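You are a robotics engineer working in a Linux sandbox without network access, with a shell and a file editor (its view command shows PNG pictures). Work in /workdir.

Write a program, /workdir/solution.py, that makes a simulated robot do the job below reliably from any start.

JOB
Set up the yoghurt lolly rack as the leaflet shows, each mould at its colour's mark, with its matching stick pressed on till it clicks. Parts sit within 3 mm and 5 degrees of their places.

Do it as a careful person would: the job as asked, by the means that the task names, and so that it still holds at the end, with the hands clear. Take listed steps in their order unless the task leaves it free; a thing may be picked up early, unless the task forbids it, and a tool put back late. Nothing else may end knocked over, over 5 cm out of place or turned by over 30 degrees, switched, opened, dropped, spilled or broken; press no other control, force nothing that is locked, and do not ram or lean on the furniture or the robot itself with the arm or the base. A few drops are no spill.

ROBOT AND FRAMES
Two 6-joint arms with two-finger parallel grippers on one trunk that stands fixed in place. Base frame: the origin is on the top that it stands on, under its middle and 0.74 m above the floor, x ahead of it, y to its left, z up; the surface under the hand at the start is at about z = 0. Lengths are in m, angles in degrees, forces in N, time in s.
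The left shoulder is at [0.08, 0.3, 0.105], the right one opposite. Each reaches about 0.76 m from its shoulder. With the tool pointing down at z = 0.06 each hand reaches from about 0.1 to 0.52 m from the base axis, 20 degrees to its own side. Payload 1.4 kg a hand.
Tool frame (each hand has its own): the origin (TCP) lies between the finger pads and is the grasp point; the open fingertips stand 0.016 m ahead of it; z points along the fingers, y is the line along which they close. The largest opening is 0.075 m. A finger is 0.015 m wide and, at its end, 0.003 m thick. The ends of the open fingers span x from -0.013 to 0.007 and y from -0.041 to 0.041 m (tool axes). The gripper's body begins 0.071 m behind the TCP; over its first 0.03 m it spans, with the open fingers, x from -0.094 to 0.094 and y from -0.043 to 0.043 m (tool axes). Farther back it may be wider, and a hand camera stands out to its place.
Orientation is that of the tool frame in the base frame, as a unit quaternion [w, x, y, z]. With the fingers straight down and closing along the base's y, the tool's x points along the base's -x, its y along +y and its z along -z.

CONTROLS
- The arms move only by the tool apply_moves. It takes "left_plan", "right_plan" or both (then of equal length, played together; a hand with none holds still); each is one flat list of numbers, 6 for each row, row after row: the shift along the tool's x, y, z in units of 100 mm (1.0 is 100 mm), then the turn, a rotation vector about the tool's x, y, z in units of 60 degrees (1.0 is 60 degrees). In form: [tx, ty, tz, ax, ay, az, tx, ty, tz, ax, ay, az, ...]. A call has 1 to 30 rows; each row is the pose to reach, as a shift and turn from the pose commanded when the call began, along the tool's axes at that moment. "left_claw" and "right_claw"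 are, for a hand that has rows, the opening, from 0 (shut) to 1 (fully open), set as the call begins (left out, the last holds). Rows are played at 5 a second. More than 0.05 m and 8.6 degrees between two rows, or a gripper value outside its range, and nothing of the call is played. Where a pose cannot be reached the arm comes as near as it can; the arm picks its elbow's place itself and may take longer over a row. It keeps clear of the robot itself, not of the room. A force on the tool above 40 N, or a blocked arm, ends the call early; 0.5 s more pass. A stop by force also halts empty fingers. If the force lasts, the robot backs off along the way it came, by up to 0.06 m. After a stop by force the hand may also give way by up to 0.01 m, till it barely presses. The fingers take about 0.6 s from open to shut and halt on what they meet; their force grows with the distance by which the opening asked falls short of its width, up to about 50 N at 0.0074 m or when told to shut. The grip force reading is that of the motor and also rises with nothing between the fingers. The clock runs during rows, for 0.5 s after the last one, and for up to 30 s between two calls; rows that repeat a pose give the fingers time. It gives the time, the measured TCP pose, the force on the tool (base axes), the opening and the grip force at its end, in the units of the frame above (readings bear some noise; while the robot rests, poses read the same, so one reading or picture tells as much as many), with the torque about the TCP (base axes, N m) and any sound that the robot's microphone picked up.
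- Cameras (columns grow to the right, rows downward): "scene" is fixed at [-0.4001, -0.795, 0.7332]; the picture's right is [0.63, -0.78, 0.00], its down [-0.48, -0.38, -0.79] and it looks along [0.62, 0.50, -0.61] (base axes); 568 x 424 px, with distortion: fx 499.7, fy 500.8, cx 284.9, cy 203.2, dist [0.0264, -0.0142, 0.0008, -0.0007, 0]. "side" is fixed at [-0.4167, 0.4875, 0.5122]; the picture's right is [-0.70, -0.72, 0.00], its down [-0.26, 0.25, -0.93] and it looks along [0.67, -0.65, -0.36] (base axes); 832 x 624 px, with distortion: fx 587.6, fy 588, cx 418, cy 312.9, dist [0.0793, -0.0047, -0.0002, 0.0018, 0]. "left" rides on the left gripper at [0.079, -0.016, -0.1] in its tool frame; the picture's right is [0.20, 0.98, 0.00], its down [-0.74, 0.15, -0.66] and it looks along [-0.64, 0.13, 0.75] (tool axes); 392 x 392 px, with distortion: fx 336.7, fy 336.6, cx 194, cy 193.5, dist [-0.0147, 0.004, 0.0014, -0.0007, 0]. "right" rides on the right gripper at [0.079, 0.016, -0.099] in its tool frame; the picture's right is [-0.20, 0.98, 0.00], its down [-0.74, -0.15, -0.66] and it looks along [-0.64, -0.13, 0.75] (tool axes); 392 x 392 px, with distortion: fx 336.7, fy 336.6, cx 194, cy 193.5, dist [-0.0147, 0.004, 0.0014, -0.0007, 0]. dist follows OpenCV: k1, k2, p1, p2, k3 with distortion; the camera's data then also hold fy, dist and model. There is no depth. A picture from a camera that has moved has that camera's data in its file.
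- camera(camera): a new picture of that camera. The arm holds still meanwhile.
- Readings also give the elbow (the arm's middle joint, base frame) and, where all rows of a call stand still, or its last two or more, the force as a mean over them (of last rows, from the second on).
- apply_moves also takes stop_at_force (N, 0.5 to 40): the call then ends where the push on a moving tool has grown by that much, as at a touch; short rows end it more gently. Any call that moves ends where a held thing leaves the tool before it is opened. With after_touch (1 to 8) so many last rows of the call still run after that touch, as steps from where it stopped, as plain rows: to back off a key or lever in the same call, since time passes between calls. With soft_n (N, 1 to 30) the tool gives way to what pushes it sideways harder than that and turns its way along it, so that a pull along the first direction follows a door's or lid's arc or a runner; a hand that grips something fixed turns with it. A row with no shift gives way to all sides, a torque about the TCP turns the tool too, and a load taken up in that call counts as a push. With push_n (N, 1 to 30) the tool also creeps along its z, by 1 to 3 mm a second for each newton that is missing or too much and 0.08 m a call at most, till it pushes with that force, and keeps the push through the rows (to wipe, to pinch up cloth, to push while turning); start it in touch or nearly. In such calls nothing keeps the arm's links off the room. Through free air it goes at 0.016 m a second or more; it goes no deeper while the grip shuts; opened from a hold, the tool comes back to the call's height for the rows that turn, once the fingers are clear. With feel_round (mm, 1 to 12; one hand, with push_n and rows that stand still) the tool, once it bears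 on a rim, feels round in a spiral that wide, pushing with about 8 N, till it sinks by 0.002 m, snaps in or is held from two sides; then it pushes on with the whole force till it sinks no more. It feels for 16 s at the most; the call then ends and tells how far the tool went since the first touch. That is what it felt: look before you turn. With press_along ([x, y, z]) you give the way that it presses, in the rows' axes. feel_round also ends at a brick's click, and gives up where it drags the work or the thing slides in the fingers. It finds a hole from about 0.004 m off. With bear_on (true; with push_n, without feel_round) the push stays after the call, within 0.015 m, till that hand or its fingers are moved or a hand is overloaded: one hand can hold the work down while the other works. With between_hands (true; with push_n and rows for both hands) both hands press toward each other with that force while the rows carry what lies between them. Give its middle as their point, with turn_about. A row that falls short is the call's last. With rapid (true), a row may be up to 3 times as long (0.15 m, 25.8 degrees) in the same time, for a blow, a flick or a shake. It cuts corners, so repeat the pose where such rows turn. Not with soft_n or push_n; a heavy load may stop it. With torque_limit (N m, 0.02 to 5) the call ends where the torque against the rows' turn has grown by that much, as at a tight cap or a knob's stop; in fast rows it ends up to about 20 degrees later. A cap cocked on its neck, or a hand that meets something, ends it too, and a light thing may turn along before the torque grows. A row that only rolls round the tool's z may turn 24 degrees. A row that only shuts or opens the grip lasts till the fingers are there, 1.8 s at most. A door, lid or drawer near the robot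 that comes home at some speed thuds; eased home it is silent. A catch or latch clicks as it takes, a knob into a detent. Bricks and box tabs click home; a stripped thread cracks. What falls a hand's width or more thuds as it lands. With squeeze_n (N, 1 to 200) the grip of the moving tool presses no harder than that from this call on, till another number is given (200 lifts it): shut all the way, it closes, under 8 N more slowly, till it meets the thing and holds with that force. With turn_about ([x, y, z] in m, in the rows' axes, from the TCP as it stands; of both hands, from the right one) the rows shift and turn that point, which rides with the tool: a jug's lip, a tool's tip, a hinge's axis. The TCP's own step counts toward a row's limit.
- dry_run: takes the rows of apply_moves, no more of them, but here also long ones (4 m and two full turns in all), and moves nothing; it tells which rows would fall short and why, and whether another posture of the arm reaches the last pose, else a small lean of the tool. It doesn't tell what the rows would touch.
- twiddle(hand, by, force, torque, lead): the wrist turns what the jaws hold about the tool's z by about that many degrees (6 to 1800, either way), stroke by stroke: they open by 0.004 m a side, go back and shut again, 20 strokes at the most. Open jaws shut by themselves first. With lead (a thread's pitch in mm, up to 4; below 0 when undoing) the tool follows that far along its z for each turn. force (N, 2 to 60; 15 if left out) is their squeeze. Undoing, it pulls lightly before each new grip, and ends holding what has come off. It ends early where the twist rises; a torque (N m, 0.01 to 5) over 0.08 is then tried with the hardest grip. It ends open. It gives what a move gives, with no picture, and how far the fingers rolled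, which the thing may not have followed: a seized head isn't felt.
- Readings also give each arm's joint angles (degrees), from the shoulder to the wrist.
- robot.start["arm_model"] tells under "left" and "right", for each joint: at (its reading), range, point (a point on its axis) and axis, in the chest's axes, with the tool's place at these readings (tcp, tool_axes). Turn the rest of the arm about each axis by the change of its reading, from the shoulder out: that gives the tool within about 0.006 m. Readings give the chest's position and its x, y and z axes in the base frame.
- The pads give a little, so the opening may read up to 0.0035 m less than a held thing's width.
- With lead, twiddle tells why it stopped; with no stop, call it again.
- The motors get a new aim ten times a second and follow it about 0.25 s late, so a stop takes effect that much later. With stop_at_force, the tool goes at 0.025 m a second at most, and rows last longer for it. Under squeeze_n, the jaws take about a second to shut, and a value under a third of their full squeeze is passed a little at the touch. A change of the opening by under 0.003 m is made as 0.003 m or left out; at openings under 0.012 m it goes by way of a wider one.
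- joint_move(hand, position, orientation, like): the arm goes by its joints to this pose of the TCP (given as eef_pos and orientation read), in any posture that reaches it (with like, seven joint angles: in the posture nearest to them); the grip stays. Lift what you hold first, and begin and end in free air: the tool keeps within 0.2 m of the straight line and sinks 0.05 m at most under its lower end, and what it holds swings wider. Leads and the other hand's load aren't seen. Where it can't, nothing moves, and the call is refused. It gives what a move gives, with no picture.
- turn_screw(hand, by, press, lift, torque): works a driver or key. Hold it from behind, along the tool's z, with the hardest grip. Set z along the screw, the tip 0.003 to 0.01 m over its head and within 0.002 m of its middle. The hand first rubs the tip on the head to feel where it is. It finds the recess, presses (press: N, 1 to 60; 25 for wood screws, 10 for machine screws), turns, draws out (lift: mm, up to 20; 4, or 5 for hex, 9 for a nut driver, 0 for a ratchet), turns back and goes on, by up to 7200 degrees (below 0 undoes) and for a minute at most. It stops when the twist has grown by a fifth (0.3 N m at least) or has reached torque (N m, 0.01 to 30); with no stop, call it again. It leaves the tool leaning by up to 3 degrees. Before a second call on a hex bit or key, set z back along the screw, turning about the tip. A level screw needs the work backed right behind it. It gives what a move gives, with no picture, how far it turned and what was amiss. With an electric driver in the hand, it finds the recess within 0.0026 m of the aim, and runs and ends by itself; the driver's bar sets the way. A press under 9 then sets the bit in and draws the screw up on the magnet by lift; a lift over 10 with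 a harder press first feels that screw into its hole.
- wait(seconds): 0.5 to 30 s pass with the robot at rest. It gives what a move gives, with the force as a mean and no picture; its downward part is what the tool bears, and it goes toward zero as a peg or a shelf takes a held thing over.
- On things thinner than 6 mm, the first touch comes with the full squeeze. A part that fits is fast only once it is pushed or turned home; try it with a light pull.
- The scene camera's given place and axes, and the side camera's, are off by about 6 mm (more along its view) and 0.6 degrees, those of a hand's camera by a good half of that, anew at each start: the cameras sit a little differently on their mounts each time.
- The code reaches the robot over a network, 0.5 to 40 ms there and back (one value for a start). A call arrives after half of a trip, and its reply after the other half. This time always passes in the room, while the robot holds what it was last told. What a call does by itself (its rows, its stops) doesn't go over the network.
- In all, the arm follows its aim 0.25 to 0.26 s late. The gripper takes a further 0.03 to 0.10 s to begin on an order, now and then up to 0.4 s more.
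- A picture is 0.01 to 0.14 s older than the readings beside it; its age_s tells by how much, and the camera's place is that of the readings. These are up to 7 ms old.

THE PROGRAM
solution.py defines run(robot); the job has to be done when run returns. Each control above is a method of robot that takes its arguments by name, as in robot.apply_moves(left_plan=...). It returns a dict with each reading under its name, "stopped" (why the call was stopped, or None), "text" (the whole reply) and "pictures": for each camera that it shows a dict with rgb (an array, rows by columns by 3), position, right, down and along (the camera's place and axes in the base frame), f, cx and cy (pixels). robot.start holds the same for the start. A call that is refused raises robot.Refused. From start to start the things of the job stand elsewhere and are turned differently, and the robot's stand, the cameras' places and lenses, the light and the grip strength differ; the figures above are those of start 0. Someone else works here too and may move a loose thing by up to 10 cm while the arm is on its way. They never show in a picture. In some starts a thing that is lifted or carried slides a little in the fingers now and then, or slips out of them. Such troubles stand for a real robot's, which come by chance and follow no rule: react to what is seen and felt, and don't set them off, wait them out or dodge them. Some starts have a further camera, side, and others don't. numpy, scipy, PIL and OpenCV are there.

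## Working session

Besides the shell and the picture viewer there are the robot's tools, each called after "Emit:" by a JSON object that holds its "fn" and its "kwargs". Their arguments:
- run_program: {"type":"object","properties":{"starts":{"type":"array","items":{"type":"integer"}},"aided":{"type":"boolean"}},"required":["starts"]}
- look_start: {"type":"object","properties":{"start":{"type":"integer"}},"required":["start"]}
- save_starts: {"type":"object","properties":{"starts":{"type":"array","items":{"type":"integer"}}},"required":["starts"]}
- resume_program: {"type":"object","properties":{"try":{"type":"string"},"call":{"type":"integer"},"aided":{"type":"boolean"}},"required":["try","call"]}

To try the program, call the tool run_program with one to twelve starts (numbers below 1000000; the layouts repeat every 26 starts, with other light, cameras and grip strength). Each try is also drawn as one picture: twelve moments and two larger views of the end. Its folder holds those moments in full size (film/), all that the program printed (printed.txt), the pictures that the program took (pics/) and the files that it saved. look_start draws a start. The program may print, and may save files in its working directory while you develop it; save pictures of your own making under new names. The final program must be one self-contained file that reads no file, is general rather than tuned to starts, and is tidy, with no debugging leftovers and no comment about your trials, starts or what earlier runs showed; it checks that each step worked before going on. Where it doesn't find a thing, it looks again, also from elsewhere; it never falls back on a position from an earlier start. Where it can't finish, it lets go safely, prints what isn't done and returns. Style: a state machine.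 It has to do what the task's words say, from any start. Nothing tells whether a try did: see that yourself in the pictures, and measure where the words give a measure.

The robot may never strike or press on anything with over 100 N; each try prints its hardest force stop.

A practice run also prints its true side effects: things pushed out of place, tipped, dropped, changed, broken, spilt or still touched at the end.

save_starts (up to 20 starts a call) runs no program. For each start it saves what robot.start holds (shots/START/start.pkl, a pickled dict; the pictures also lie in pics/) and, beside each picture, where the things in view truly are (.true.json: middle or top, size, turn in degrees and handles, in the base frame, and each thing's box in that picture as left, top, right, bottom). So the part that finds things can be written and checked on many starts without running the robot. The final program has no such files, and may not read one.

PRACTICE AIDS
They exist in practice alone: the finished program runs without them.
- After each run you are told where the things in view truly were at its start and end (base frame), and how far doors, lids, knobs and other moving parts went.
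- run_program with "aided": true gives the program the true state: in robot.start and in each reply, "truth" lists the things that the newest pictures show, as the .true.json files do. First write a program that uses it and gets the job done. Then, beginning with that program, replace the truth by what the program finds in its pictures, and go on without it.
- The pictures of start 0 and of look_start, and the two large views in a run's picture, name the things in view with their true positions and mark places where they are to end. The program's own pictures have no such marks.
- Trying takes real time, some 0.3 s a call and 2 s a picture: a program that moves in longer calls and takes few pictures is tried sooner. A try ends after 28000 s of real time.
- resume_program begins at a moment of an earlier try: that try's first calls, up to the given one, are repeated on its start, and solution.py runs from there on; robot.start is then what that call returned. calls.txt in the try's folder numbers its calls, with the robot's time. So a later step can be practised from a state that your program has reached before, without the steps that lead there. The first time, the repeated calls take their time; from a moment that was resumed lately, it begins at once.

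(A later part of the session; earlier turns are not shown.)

```bash
cd /workdir && cat src/45_search.py
```

```text
# --------------------------------------------------------------------------
# Finding things whose place is unknown: rough guesses, then fits in all views.
# --------------------------------------------------------------------------

def resting(kind, rotation, support=0.0):
    """A part turned this way with its lowest point on a support, its middle over the origin."""
    corners = apply(rotation, np.vstack(PIECES[kind]))
    x, y, _ = (corners.max(0) + corners.min(0)) / 2
    return shift(-x, -y, support - corners[:, 2].min()) @ rotation


# How a part may rest: its pose, the span of headings that differ, and how surely it does so.
RESTS = {
    "mould": [(shift(), 180, LEVEL), (resting("mould", turn(X, 92.6 * DEG)), 360, ROUGHLY_LEVEL),
              (resting("mould", turn(Y, 93.7 * DEG)), 360, ROUGHLY_LEVEL)],
    "stick": [(shift(z=BLOCK_HEIGHT + PLUG_DEPTH), 180, ROUGHLY_LEVEL)] + [
        (resting("stick", turn(X, tilt * DEG)), 360, ROUGHLY_LEVEL) for tilt in (74, 90, 112)],
}
TUMBLES = [turn(X, tilt * DEG) @ turn(Z, roll * DEG) for tilt in range(12, 180, 22) for roll in (0, 45, 90, 135)]
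TUMBLED = spread(12, 12)


def blobs(mask, least):
    count, labels, stats, centres = cv2.connectedComponentsWithStats(mask.astype(np.uint8))
    order = sorted(range(1, count), key=lambda index: -stats[index, 4])[:8]
    return [(labels == index, centres[index]) for index in order if stats[index, 4] >= least]


def colour_mask(view, colour):
    return (view.features[CHANNELS[colour]] > 0.5) & ~view.covered


def plate_guesses(view, height):
    """Poses of the plate that put its colour marks on patches of their colours."""
    marks = [(index - 2, view.on_level(centre, height + PLATE_THICKNESS))
             for index, colour in enumerate(COLOURS) for _, centre in blobs(colour_mask(view, colour), 20)]
    guesses = []
    for (i, first), (j, second) in itertools.combinations(marks, 2):
        if i < j and abs(np.linalg.norm(second - first) / ((j - i) * PITCH) - 1) < 0.25:
            x, y, _ = (first + second) / 2
            pose = flat(x, y, np.arctan2(*(second - first)[1::-1]), height) @ shift(-(i + j) / 2 * PITCH, -0.0216)
            support = {k for k, point in marks
                       if np.linalg.norm(apply(pose, (k * PITCH, 0.0216, PLATE_THICKNESS)) - point) < 0.016}
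            guesses.append((len(support) + (j - i) / 10, pose))
    return distinct([pose for _, pose in best_of(guesses, len(guesses))], 3)


def distinct(poses, count):
    chosen = []
    for pose in poses:
        if all(exceeds(pose, other, 0.025, 0.3) for other in chosen):
            chosen.append(pose)
            if len(chosen) == count:
                break
    return chosen


def probes(kind):
    """Pairs of points of which the first is stronger than the second in the thing's channel."""
    if kind == "base":
        pairs = [((x, 0, 12), other) for x in (-96, -32, 32, 96)
                 for other in ((x - 32, 0, 10), (x + 32, 0, 10), (x, 33, 7), (x, -33, 7))]
        return np.array(pairs) * MM, "dark"
    length, width = (150, 190) if kind == "block" else (420, 297)
    edge = edge_loop(length, width, 0, (0, 0, 0), "wood", spacing=(length + width) / 9)
    pairs = edge[:, None, :3] + edge[:, None, 3:6] * [[-0.012], [0.012]]
    if kind == "block":
        return np.vstack([pairs, pairs + [0, 0, BLOCK_HEIGHT]]), "wood"
    return apply(SHEET, pairs), "light"


def sweep_guesses(kind, views, spots, headings, known):
    """The poses on the table at which all views together, or any one, agree best with the thing's probes."""
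    pairs, channel = probes(kind)
    scores, guesses = np.zeros((len(views), len(headings), len(spots)), np.float32), []
    for view, rows in zip(views, scores):
        back = inverse(view.pose)
        seen = apply(back, np.c_[spots, np.zeros(len(spots))]).astype(np.float32)
        near = (np.abs(view.project(seen) - view.centre) < 0.8 * view.size).all(1) & (seen[:, 2] > 0.05)
        if not near.any():
            continue
        hidden = view.covered | (shadow(view, shift(), known) > 0)
        feature = np.where(hidden, np.nan, view.features[CHANNELS[channel]])
        camera = np.c_[np.diag(view.focal), view.centre]
        camera = np.r_[camera, [(0, 0, 1)]].astype(np.float32)
        for row, angle in zip(rows, headings):
            offsets = (apply(turn(Z, angle), pairs.reshape(-1, 3)) @ back[:3, :3].T).astype(np.float32)
            x, y, depth = (camera @ seen[near].T)[..., None] + (camera @ offsets.T)[:, None]
            depth = np.maximum(depth, np.float32(0.01))
            values = cv2.remap(feature, x / depth, y / depth, cv2.INTER_NEAREST, borderValue=np.nan)
            steps = cv2.patchNaNs(values[:, ::2] - values[:, 1::2], 0)
            row[near] += np.clip(steps, -0.8, 0.8).sum(1)
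    for ratings in (scores.sum(0), scores.max(0)):
        best = np.unravel_index(np.argsort(-ratings, axis=None)[:400], ratings.shape)
        guesses += distinct([flat(*spots[spot], headings[angle]) for angle, spot in zip(*best)], 4)
    return distinct(guesses, 8)


def grid(frame, xs, ys, step):
    x, y = np.meshgrid(np.arange(*xs, step), np.arange(*ys, step))
    return apply(frame, np.c_[x.ravel(), y.ravel(), 0 * x.ravel()])[:, :2]


class Patch:
    """A patch of a part's colour in a view, against which outlines are matched."""

    def __init__(self, view, mask, centre, depth):
        self.view, self.centre = view, centre
        half = 0.075 / depth * view.focal[0]
        self.corner, self.scale = centre - half, 28 / half
        warp = np.c_[np.eye(2) * self.scale, (0.5 - self.corner) * self.scale - 0.5]
        self.target, self.shown = (cv2.warpAffine(pixels.astype(np.float32), warp, (56, 56))
                                   for pixels in (mask, ~view.covered))
        self.middle = centroid(self.target)

    def draw(self, pieces, pose):
        return shadow(self.view, pose, pieces, self.corner, self.scale, self.target.shape) * self.shown

    def overlap(self, drawn):
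        return np.minimum(drawn, self.target).sum() / max(np.maximum(drawn, self.target).sum(), 1)

    def match(self, pieces, pose):
        """Slides a pose on its level till the outline lies on the patch; returns the overlap and the pose."""
        pixel, middle = self.centre, apply(pose, np.vstack(pieces)).mean(0)
        for _ in range(3):
            moved = shift(*(self.view.on_level(pixel, middle[Z]) - middle)) @ pose
            drawn = self.draw(pieces, moved)
            miss = self.middle - centroid(drawn)
            if not drawn.any() or np.abs(miss).max() < 0.7:
                break
            pixel = pixel + miss / self.scale
        return self.overlap(drawn), moved

    def resting_guesses(self, kind):
        """For each way in which a part may rest, the best poses with their overlap and doubt."""
        for rest, span, doubt in RESTS[kind]:
            pieces = PIECES[kind][::3] if rest[Z, Z] > 0.9 else PIECES[kind]
            matches = [self.match(pieces, turn(Z, angle * DEG) @ rest) for angle in range(0, span, 15)]
            yield from ((*match, doubt) for match in best_of(matches, 2))

    def tumbled_guesses(self, kind, height):
        """The best poses of a part that is turned any way, with its middle at this height."""
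        lowered = shift(z=-np.vstack(PIECES[kind])[:, Z].mean())
        matches = [self.match(PIECES[kind], flat(0, 0, angle * DEG, height) @ tumble @ lowered)
                   for tumble in TUMBLES for angle in range(0, 360, 20)]
        return [(*match, TUMBLED) for match in best_of(matches, 8)]


def centroid(mask):
    moments = cv2.moments(mask)
    return np.array([moments["m10"], moments["m01"]]) / max(moments["m00"], 1e-6)


def best_of(rated, count):
    return sorted(rated, key=lambda entry: -entry[0])[:count]


class Finder:
    """Searches a set of views, all taken since anything was last moved."""

    def __init__(self, world, views):
        self.world, self.views = world, views[-PICTURES_KEPT:]

    def merit(self, thing, pose, doubt, source=None):
        """Refines a guess; returns how well the views bear it out, and the best fit."""
        rough = doubt if doubt is TUMBLED else np.minimum(doubt, spread(7, 7))
        fits = [self.world.fit_at(view, thing, pose, rough) for view in ([source] if source else self.views)]
        first = max(fits, key=lambda fit: fit.count * fit.share ** 2)
        if not first.good(0.5):
            return 0, first
        pose = first.room_pose()
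        fits = [first] + [self.world.fit_at(view, thing, pose, np.minimum(doubt, spread(3, 2)))
                          for view in self.views if view is not first.view]
        return sum(min(fit.count, 100) * fit.showing * (fit.share - 0.55) for fit in fits), first

    def accept(self, guesses):
        """Puts a thing at the best of the guesses (thing, pose, doubt, source), if one is good."""
        rated = [(*self.merit(*guess), guess) for guess in guesses]
        merit, fit, guess = max(rated, key=lambda rating: rating[0], default=(0, None, None))
        if merit > 12:
            self.world.put(*guess[:3], fit)
            self.survey([guess[0]])
        return merit > 12

    def survey(self, things):
        """Fits these things in every view, and adjusts."""
        for view in self.views:
            rough = self.world.aim_error(view) > 0.7 * DEG
            if any([self.world.sight(view, thing).good() for thing in things if thing.place]) and rough:
                self.world.adjust(2)
        self.world.adjust(2)

    def plate(self):
        """At first the plate lies on its rest; once it has been lost, it may lie higher or lower, and aslant."""
        world, plate = self.world, self.world.plate
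        heights, doubt, rough = [PLATE_ON_REST], LEVEL, np.minimum(LEVEL, spread(3, 3))
        if world.rest.place:
            heights, doubt, rough = np.linspace(0, PLATE_ON_POSTS, 4), TUMBLED, spread((6, 6, 3), (3, 3, 7))
        fits = [(world.fit_at(view, plate, pose, rough), height)
                for view in self.views for height in heights for pose in plate_guesses(view, height)]
        fits = [(fit, height) for fit, height in fits if fit.good(0.7) and fit.count > 100]
        if fits:
            best, height = max(fits, key=lambda pair: pair[0].count * pair[0].share ** 3)
            pose = best.room_pose()
            world.put(plate, flat(*pose[:2, 3], heading(pose), height), doubt, best)
            self.survey([plate])
            if not world.rest.place:
                world.put(world.rest, shift(z=-height) @ plate.pose, LEVEL)

    def large(self, thing):
        """The base, the block or the leaflet, which stand round the plate."""
        frame = self.world.rest.pose
        if thing.kind == "leaflet":
            spots = grid(frame, (-0.25, 0.25), (0.02, 0.3), 0.01)
            headings = heading(frame) + np.arange(-24, 25, 2) * DEG
        elif thing.kind == "base":
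            spots, headings = grid(frame, (-0.3, 0.3), (-0.4, 0.1), 0.008), np.arange(0, 180, 4) * DEG
        else:
            spots, headings = grid(frame, (-0.7, 0.7), (-0.5, 0.3), 0.012), np.arange(0, 180, 8) * DEG
        others = [other for other in self.world.things if other.place and other.model and not other.lost]
        known = [apply(other.pose, other.model.corners) for other in others]
        room = Boxes([part for other in others if not other.colour for part in other.boxes()] + STAND)
        spots = spots[room.distances(np.c_[spots, np.full(len(spots), 0.015)]).min(0) > 0.035]
        poses = sweep_guesses(thing.kind, self.views, spots, headings, known)
        self.accept([(thing, pose, LEVEL) for pose in poses])

    def recount(self):
        """Makes sure that the base has not been taken to stand one pocket farther along."""
        base = self.world.base
        poses = [base.pose @ shift(step * PITCH) for step in (0, -1, 1)]
        best = np.argmax([self.merit(base, pose, LEVEL)[0] for pose in poses])
        if best:
            self.accept([(base, poses[best], LEVEL)])

    def patches(self, colour):
        """Patches of a colour that are large enough for a part and not yet explained, largest first."""
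        world, found = self.world, []
        for view in self.views:
            world.mask_wood(view)
            explained = cv2.dilate(world.coloured(view, colour), np.ones((7, 7), np.uint8))
            mask = colour_mask(view, colour) & (explained == 0)
            mask = cv2.morphologyEx(mask.astype(np.uint8), cv2.MORPH_CLOSE, np.ones((3, 3), np.uint8))
            for patch, centre in blobs(mask, 60):
                spot = view.on_level(centre, 0.04)
                depth = np.linalg.norm(spot - view.pose[:3, 3])
                area = patch.sum() * depth ** 2 / view.focal.prod()
                if 450e-6 < area < 8000e-6 and world.on_table(spot) and not self.printed(view, patch):
                    rim = cv2.dilate(patch.astype(np.uint8), np.ones((3, 3), np.uint8)).astype(bool) & ~patch
                    whole = view.shows(np.argwhere(rim)[:, ::-1]).mean()
                    found.append((np.sqrt(patch.sum()) * whole ** 4, view, patch, centre, depth))
        return [Patch(*patch[1:]) for patch in best_of(found, 6)]

    def printed(self, view, patch):
        leaflet = self.world.leaflet
        return leaflet.place and shadow(view, leaflet.pose, leaflet.model.pieces)[patch].mean() > 0.95

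    def height_of(self, patch, colour):
        """The height at which the other views show the most of this colour on the ray through a patch."""
        heights, votes = np.arange(0.01, 0.15, 0.004), 0
        points = np.array([patch.view.on_level(patch.centre, height) for height in heights])
        for view in self.views:
            pixels = view.project(apply(inverse(view.pose), points))
            votes = votes + (colour_mask(view, colour)[view.index(pixels)] - 0.3) * view.shows(pixels)
        return heights[votes > votes.max() - 0.1].mean()

    def guesses(self, thing, patch, thorough):
        """Likely poses of a part that shows as this patch, each with its doubt."""
        guesses = list(patch.resting_guesses(thing.kind))
        if thorough and thing.missing:
            guesses += patch.tumbled_guesses(thing.kind, self.height_of(patch, thing.colour))
        least = max(0.45 if thing.missing else 0.6, max(guess[0] for guess in guesses) - 0.15)
        guesses = [guess[1:] for guess in best_of(guesses, 10 if thorough else 4) if guess[0] > least]
        if self.world.support_of(thing).fitted:
            goal = self.world.goals(thing)[0]
            if patch.overlap(patch.draw(PIECES[thing.kind], goal)) > 0.2:
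                guesses += [(goal, JUST_PUT), (shift(z=15 * MM) @ goal, PUSHED)]
        return guesses

    def small(self, colour, thorough=False):
        """The mould and the stick of a colour, if the views do not show them at their places."""
        wanted = [thing for thing in self.world.things if thing.colour == colour and not thing.holder
                  and (thing.missing or not thing.fitted and not any(map(thing.shown_in, self.views)))]
        for rank, patch in enumerate(self.patches(colour) if wanted else ()):
            if self.accept([(thing, *guess, patch.view) for thing in wanted
                            for guess in self.guesses(thing, patch, thorough and rank < 2)]):
                return self.small(colour, thorough)

    def in_hand(self, thing):
        """A part that has turned in the fingers, in the newest view."""
        view, pieces = self.views[-1], PIECES[thing.kind]
        hand = view.pose @ inverse(view.arm.mount)
        twists = np.random.default_rng(0).normal(size=(2400, 6)) * spread(22, (12, 2, 12))
        twists[::2] *= [0.2, 1, 0.2, 1, 0.5, 1]  # most often it has pivoted between the pads
        rolled = abs(view.gap - thing.grasp["width"]) > 6 * MM
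        centre = view.project(apply(inverse(view.arm.mount) @ thing.grip, np.vstack(pieces)).mean(0))
        patch = Patch(view, colour_mask(view, thing.colour), centre, 0.13)
        grips = [from_twist(twist) @ thing.grip @ turn(Z, rolled * (index % 3 - 1) * 80 * DEG)
                 for index, twist in enumerate(twists)]
        grips = [(patch.overlap(patch.draw(pieces, hand @ grip)), grip) for grip in grips]
        fit = max((self.world.fit_held(view, thing, grip, spread(8, 5)) for _, grip in best_of(grips, 10)),
                  key=lambda fit: fit.count * fit.share ** 3)
        if fit.good(0.7) and fit.count >= 60:
            thing.fit, thing.grip, thing.misses = fit, view.arm.mount @ fit.pose, 0

    def everything(self, thorough):
        world = self.world
        if world.plate.missing:
            self.plate()
        if world.rest.place:
            for thing in (world.leaflet, world.base, world.block):
                if thing.missing:
                    self.large(thing)
            for colour in COLOURS:
                self.small(colour, thorough)
```

```bash
cd /workdir && cat src/30_vision.py
```

```text
# --------------------------------------------------------------------------
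# Pictures, and the fitting of a part's edges to one of them.
# --------------------------------------------------------------------------

# Hue from, hue to (degrees) and least saturation, with the table's colour as white.
HUES = {"pink": (-50, -8, 0.24), "orange": (35, 64, 0.22), "yellow": (66, 105, 0.26),
        "brown": (-6, 35, 0.15), "blue": (-155, -100, 0.2), "wood": (34, 62, 0.14)}
CHANNELS = {name: index for index, name in enumerate([*HUES, "light", "dark"])}
TABLE_CHROMA = (0.05, 0.17)
GRIPPER_ROW = 0.83  # the share of a picture's rows that the gripper's body leaves free


def table_colour(image):
    logs = np.log(image + 6)
    plain = np.linalg.norm(logs[..., :2] - logs[..., 1:] - TABLE_CHROMA, axis=-1) < 0.2
    pixels = image[plain & (image[..., 1] > 70)]
    return np.median(pixels[::7], 0) if len(pixels) > 500 else np.array([137, 130, 109])


class View:
    """A picture of a hand's camera, with the state of the arm that took it."""

    def __init__(self, picture, arm, arm_boxes):
        self.arm, self.gap, self.sweep = arm, arm.gap, arm.sweep
        self.arm_boxes = arm_boxes  # what may hide things: the other arm, and its own upper arm
        self.q = arm.ideal_angles(camera_pose(picture) @ inverse(arm.given_mount), arm.q[0])
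        self.loads = arm.loads(self.q)
        self.focal = np.array([picture["f"], picture.get("fy", picture["f"])])
        self.centre = np.array([picture["cx"], picture["cy"]])
        self.size = np.array(picture["rgb"].shape[1::-1])
        matrix = np.r_[np.c_[np.diag(self.focal), self.centre], [(0, 0, 1)]]
        maps = cv2.initUndistortRectifyMap(matrix, np.array(picture.get("dist", np.zeros(5)), float),
                                           None, matrix, tuple(map(int, self.size)), cv2.CV_32FC1)
        image = cv2.remap(picture["rgb"].astype(np.float32), *maps, cv2.INTER_CUBIC,
                          borderMode=cv2.BORDER_REPLICATE)
        self.image = cv2.GaussianBlur(np.maximum(image, 0), (0, 0), 0.6)
        self.sightings, self.weight = [], 1.0
        self.refresh()
        self.features = self.measure_features()

    def refresh(self):
        self.pose, self.jacobian = self.arm.camera_jacobian(self.q, self.sweep, self.loads)

    def forget_picture(self):
        self.image = self.features = self.brighter_than_wood = None

    def measure_features(self):
        """For each channel, how much each pixel belongs to it."""
        image = cv2.GaussianBlur(self.image, (0, 0), 0.5)
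        image /= table_colour(image)
        red, green = np.moveaxis(image[..., :2] - image[..., 1:], -1, 0)
        hue, saturation = np.arctan2(green, red) / DEG, np.hypot(red, green) / (image.max(-1) + 0.1)
        maps = [ramp(hue, low - 4, low + 4) * ramp(hue, high + 4, high - 4)
                * ramp(saturation, 0.75 * least, 1.2 * least) for low, high, least in HUES.values()]
        self.brighter_than_wood = np.maximum(ramp(saturation, 0.3, 0.45), ramp(np.hypot(red, green), 0.3, 0.42))
        light = 4 * np.log(self.image.mean(-1) + 10)
        return np.array(maps + [light, -light], np.float32)

    def discount_wood(self, mask):
        """Where wood may show, it takes a stronger colour to count as orange."""
        orange, where = self.features[CHANNELS["orange"]], cv2.dilate(mask, np.ones((9, 9), np.uint8)) > 0
        orange[where] = np.minimum(orange, self.brighter_than_wood)[where]

    def cover_gripper(self):
        covered = np.zeros(self.size[::-1], np.uint8)
        for piece in finger_pieces(self.gap):
            fill(covered, self.project(apply(inverse(self.arm.mount), piece)))
        self.covered = cv2.dilate(covered, np.ones((7, 7), np.uint8)) > 0
        self.covered[int(GRIPPER_ROW * self.size[1]):] = True

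    def project(self, points):
        return points[..., :2] / np.maximum(points[..., 2:], 0.01) * self.focal + self.centre

    def on_level(self, pixel, height):
        """The point at this height above the table that shows at this pixel."""
        ray = self.pose[:3, :3] @ np.r_[(pixel - self.centre) / self.focal, 1]
        return self.pose[:3, 3] + ray * (height - self.pose[2, 3]) / min(ray[2], -0.05)

    def inside(self, pixels):
        return ((pixels > 3) & (pixels < self.size - 4)).all(-1)

    def index(self, pixels):
        pixels = np.clip(pixels + 0.5, 0, self.size - 1).astype(int)
        return pixels[..., 1], pixels[..., 0]

    def shows(self, pixels):
        return self.inside(pixels) & ~self.covered[self.index(pixels)]

    def evidence(self, pixels, normals, channels):
        """How well the picture has an edge at each pixel, from -1 to 1."""
        inner = self.features[(channels, *self.index(pixels - 2 * normals))]
        outer = self.features[(channels, *self.index(pixels + 2 * normals))]
        return np.clip(inner - outer, -1, 1)

    def find_edges(self, pixels, normals, channels, reach, lenient):
        """How far along each normal the edge lies, and whether there is one; if lenient, any sharp one will do."""
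        steps = np.arange(-reach - 2.5, reach + 2.6, 0.5)
        lines = (pixels[:, None] + steps[:, None] * normals[:, None]).astype(np.float32)
        rows = lines + np.c_[0 * channels, channels * self.size[1]].astype(np.float32)[:, None]
        profile = cv2.remap(self.features.reshape(-1, self.size[0]), rows, None, cv2.INTER_LINEAR)
        sums, middle = np.cumsum(profile, 1), np.arange(5, len(steps) - 5)
        drop = (sums[:, middle - 1] - sums[:, middle - 5] - sums[:, middle + 4] + sums[:, middle]) / 4
        colours = cv2.remap(self.image, lines, None, cv2.INTER_CUBIC)
        slope = np.linalg.norm(np.gradient(colours, axis=1), axis=2)
        if lenient:
            drop = ramp(slope[:, middle], 0.5, 2) * np.maximum(drop, 0.35 * ramp(slope[:, middle], 1.5, 3))
        best = (np.sqrt(np.maximum(drop, 0)) * np.exp(-0.4 * (steps[middle] / reach) ** 2)).argmax(1)
        each = np.arange(len(pixels))
        around = slope[each[:, None], middle[best, None] + np.arange(-4, 5)]
        peaks = around[:, 1:-1] * (around[:, 1:-1] >= np.maximum(around[:, :-2], around[:, 2:]))
        peak, sharp = peaks.argmax(1), peaks.any(1)
        before, top, after = (around[each, peak + k] for k in range(3))
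        fraction = np.clip((before - after) / np.minimum(before - 2 * top + after, -1e-6), -1, 1)
        found = (drop[each, best] > 0.3) & (around.max(1) > 1.2)
        return steps[middle[best]] + sharp * (0.5 * (peak - 3) + 0.25 * fraction), found


def fill(mask, pixels):
    hull = cv2.convexHull(np.round(np.clip(pixels, -2000, 2000) * 16).astype(np.int32))
    cv2.fillConvexPoly(mask, hull, 1, shift=4)


def shadow(view, pose, pieces, corner=0, scale=1.0, shape=None):
    """The pixels that these pieces cover, in a scaled part of the picture."""
    mask = np.zeros(view.size[::-1] if shape is None else shape, np.uint8)
    for piece in pieces:
        seen = apply(inverse(view.pose) @ pose, piece)
        if seen[:, 2].max() > 0.03 and seen[:, 2].min() > 0:
            fill(mask, (view.project(seen) - corner + 0.5) * scale - 0.5)
    return mask


class Outline:
    """The outer edge of some convex pieces that stand out in one channel."""

    def __init__(self, pieces, channel):
        self.pieces, self.channel = pieces, CHANNELS[channel]
        self.corners = np.vstack(pieces)

    def trace(self, view, pose):
        """Points of the edge in the part's axes, with normals in the picture and channels."""
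        hulls = []
        for piece in self.pieces:
            seen = apply(pose, piece)
            pixels = view.project(seen)
            order = cv2.convexHull(pixels.astype(np.float32), returnPoints=False).ravel()
            sides = np.roll(pixels[order], -1, 0) - pixels[order]
            hulls.append((piece[order], seen[order, 2], pixels[order], sides, unit(sides[:, ::-1] * [1, -1])))
        ends = [np.r_[0, np.cumsum(np.linalg.norm(hull[3], axis=1))] for hull in hulls]
        spacing = max(2.5, sum(end[-1] for end in ends) / 300)
        points, normals = [], []
        for hull, end in zip(hulls, ends):
            corners, depths, pixels, sides, outward = hull
            along = np.arange(spacing / 2, end[-1], spacing)
            side = np.searchsorted(end, along) - 1
            share, following = (along - end[side]) / np.diff(end)[side], (side + 1) % len(corners)
            beside = pixels[side] + share[:, None] * sides[side] + 1.5 * outward[side]
            free = np.ones(len(side), bool)
            for other in hulls:
                if other is not hull:
                    free &= (beside @ other[4].T - (other[2] * other[4]).sum(1)).max(1) > 0.5
            share = share * depths[side] / (share * depths[side] + (1 - share) * depths[following])
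            points.append((corners[side] + share[:, None] * (corners[following] - corners[side]))[free])
            normals.append(outward[side][free])
        points = np.vstack(points)
        return points, np.vstack(normals), np.full(len(points), self.channel)


class Drawing:
    """Level edges of a part. An edge above a wall moves to its foot where the wall shows."""

    def __init__(self, edges):
        edges = np.vstack(edges)
        self.corners, self.outward = edges[:, :3], edges[:, 3:6]
        self.walls, self.channels = edges[:, 6], edges[:, 7].astype(int)

    def trace(self, view, pose):
        eye = inverse(pose)[:3, 3]
        points = self.corners.copy()
        points[:, 2] -= self.walls * (((eye - points) * self.outward).sum(1) > 0)
        pixels = view.project(apply(pose, points))
        along = view.project(apply(pose, points + 1e-4 * self.outward[:, [1, 0, 2]] * [1, -1, 0])) - pixels
        return points, unit(along[:, ::-1] * [1, -1]), self.channels


class MouldOutline(Outline):
    """A mould's outline and the inner edge of its rim, of which only the near side stands out at a slant."""

    def __init__(self, colour):
        super().__init__(PIECES["mould"], colour)
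        self.rim = Drawing([edge_loop(43.6, 22.4, 4.9, (0, 0, 84.6), "light", True, spacing=2.5)])

    def trace(self, view, pose):
        eye = unit(inverse(pose)[:3, 3] - (0, 0, MOULD_HEIGHT))
        clear = (eye[Z] > 0.65) | (eye[Z] > 0.15) & (self.rim.outward @ eye < -0.2)
        return [np.concatenate([outer, inner[clear]])
                for outer, inner in zip(super().trace(view, pose), self.rim.trace(view, pose))]


def edge_loop(length, width, radius, centre, channel, hole=False, wall=0.0, spacing=4.0):
    """Rows of a Drawing round a rectangle; the channel is strong on the side of the material."""
    corners = ring(length, width, radius, 0, 5) / MM
    sides = np.roll(corners, -1, 0) - corners
    ends = np.r_[0, np.cumsum(np.linalg.norm(sides, axis=1))]
    along = np.arange(spacing / 2, ends[-1], spacing)
    side = np.searchsorted(ends, along) - 1
    direction = unit(sides[side])
    points = (corners[side] + (along - ends[side])[:, None] * direction + centre) * MM
    outward = direction[:, [1, 0, 2]] * [1, -1, 0] * (-1 if hole else 1)
    return np.c_[points, outward, np.full((len(side), 2), (wall * MM, CHANNELS[channel]))]


def plate_drawing():
    rim = edge_loop(374, 57.8, 0, (0, 0, 8), "light", spacing=6)
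    edges = [rim[(rim[:, 4] < 0.5) | (np.abs(rim[:, 0]) > 160 * MM)]]
    edges += [edge_loop(9.1, 9.1, 4.55, (x, 0, 8), "light", True, spacing=3) for x in (-174, 174)]
    for index, colour in enumerate(COLOURS):
        x = (index - 2) * PITCH / MM
        mark = edge_loop(52, 11.8, 0, (x, 21.65, 8), colour, spacing=3)
        edges += [edge_loop(45.8, 25.7, 5, (x, 0, 8), "light", True), mark[mark[:, 4] < 0.5]]
    return Drawing(edges)


def base_drawing():
    top, wall = 14, 14 - POCKET_FLOOR / MM
    return Drawing([edge_loop(320, 40, 0, (0, 0, top), "dark", wall=wall, spacing=6)] + [
        edge_loop(41, 22.2, 5, (k * PITCH / MM, 0, top), "dark", True, wall) for k in range(-2, 3)])


def model_of(kind, colour):
    if colour:
        return MouldOutline(colour) if kind == "mould" else Outline(PIECES[kind], colour)
    if kind == "block":
        return Outline([np.vstack([ring(150, 190, 0, z, 1) for z in (0, 56)])], "wood")
    if kind == "leaflet":
        return Outline([apply(SHEET, ring(420, 297, 0, 0, 1))], "light")
    return {"plate": plate_drawing, "base": base_drawing, "rest": lambda: None}[kind]()


def pixel_motion(view, pose, points):
    """How the pixels of these points move with a twist of the part (points x 2 x 6)."""
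    seen = apply(pose, points)
    depth = np.maximum(seen[:, 2, None, None], 0.01)
    slopes = (pose[:2, :3] - seen[:, :2, None] / depth * pose[2, :3]) * view.focal[:, None] / depth
    return np.concatenate([cross(points[:, None], slopes), slopes], -1)


class Fit:
    """A model's pose in a camera's axes, fitted from a guess with this covariance.

    `count` of its edge points should show (`showing` is their share of all), and
    `share` of those do; `root` weighs a twist away from the fitted pose. No edge is
    expected behind the `blockers`, nor against the pixels that are `alike` in colour.
    """

    def __init__(self, view, model, guess, covariance, blockers=None, alike=None, lenient=False):
        self.view, self.model, self.blockers, self.alike, self.lenient = view, model, blockers, alike, lenient
        self.guess, self.pose, self.covariance = guess, guess, covariance
        self.count, self.share, self.showing, self.surprise = 0, 0.0, 0.0, 0.0
        if self.trace():
            reach = self.search()
            for reach in [r for r in (9, 6) if r <= reach] + [4, 3, 2, 2]:
                if not self.step(reach):
                    break

    def trace(self):
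        view, corners = self.view, apply(self.pose, self.model.corners)
        pixels = view.project(corners[corners[:, 2] > 0.03])
        if not len(pixels) or (pixels.max(0) < 0).any() or (pixels.min(0) > view.size).any():
            return False
        points, normals, channels = self.model.trace(view, self.pose)
        pixels = view.project(apply(self.pose, points))
        shown = view.inside(pixels) & (apply(self.pose, points)[:, 2] > 0.03)
        if self.blockers is not None:
            shown &= view.shows(pixels + 2 * normals) & view.shows(pixels - 2 * normals)
            shown &= ~self.blockers.hide(view.pose[:3, 3], apply(view.pose @ self.pose, points))
            shown &= self.alike[view.index(pixels + 3 * normals)] == 0
        else:
            shown &= pixels[:, 1] < 0.75 * view.size[1]
        self.count, self.showing, self.share = shown.sum(), shown.sum() / max(len(shown), 1), 0.0
        self.pixels, self.normals, self.channels = pixels[shown], normals[shown], channels[shown]
        self.motion = pixel_motion(view, self.pose, points[shown])
        return self.count >= 16

    def search(self):
        """Slides the edges over the picture; returns how far off they may still be."""
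        every = slice(None, None, max(1, self.count // 70))
        pixels, normals, channels = self.pixels[every], self.normals[every], self.channels[every]
        motion, mean = self.motion[every], self.motion.mean(0)
        doubt = mean @ self.covariance @ mean.T + np.eye(2)
        gain = self.covariance @ mean.T @ np.linalg.inv(doubt)
        twists = np.random.default_rng(0).normal(size=(14, 6)) @ np.linalg.cholesky(self.covariance).T
        twists -= twists @ (gain @ mean).T
        warp = np.sqrt(np.mean(np.einsum("nij,kj,ni->kn", motion, twists, normals) ** 2))
        radius = min(3 * np.sqrt(np.linalg.eigvalsh(doubt)[1]), 56)
        if radius > 5:
            steps = np.arange(-radius, radius + 1, max(2, radius / 18))
            slides = np.stack(np.meshgrid(steps, steps), -1).reshape(-1, 2)
            penalty = 0.01 * (slides @ np.linalg.inv(doubt) * slides).sum(1)
            best = -np.inf
            for twist in [np.zeros(6), *twists][:15 if warp > 2.5 else 1]:
                slid = pixels + motion @ twist + slides[:, None]
                found = self.view.evidence(slid, normals, channels) * self.view.inside(slid)
                scores = found.mean(1) - penalty
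                if scores.max() > best:
                    best = scores.max()
                    self.pose = self.guess @ from_twist(twist + gain @ slides[scores.argmax()])
        return 3 * warp + 3

    def step(self, reach):
        if not self.trace():
            return False
        offsets, found = self.view.find_edges(self.pixels, self.normals, self.channels, reach, self.lenient)
        slopes = np.einsum("nij,ni->nj", self.motion, self.normals)
        moved, prior = to_twist(inverse(self.guess) @ self.pose), np.linalg.inv(self.covariance)
        noise = 0.17 * reach * np.sqrt(max(1, found.sum() / 25))
        twist = np.zeros(6)
        for _ in range(3):
            weights = found / noise / np.sqrt(1 + ((offsets - slopes @ twist) / (reach / 3)) ** 2)
            rows = slopes * weights[:, None]
            twist = np.linalg.solve(rows.T @ rows + prior, rows.T @ (offsets * weights) - prior @ moved)
        left = offsets - slopes @ twist
        self.pose = self.pose @ from_twist(twist)
        hits = self.normals[found & (np.abs(left) < 1.0)]
        self.share = len(hits) / self.count
        if self.lenient:  # long sides do not make up for missing ends
            shares = np.linalg.solve(self.normals.T @ self.normals + np.eye(2), hits.T @ hits + np.eye(2))
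            self.share = np.linalg.eigvals(shares).real.min()
        self.surprise = np.sqrt((moved + twist) @ prior @ (moved + twist))
        self.root = np.linalg.qr(np.c_[rows, -left * weights], mode="r")[:6]
        return True

    def good(self, share=0.55):
        return self.share >= share and self.surprise < 5

    def absent(self):
        return self.count >= 30 and self.showing > 0.4 and self.share < 0.3

    def room_pose(self):
        return self.view.pose @ self.pose
```

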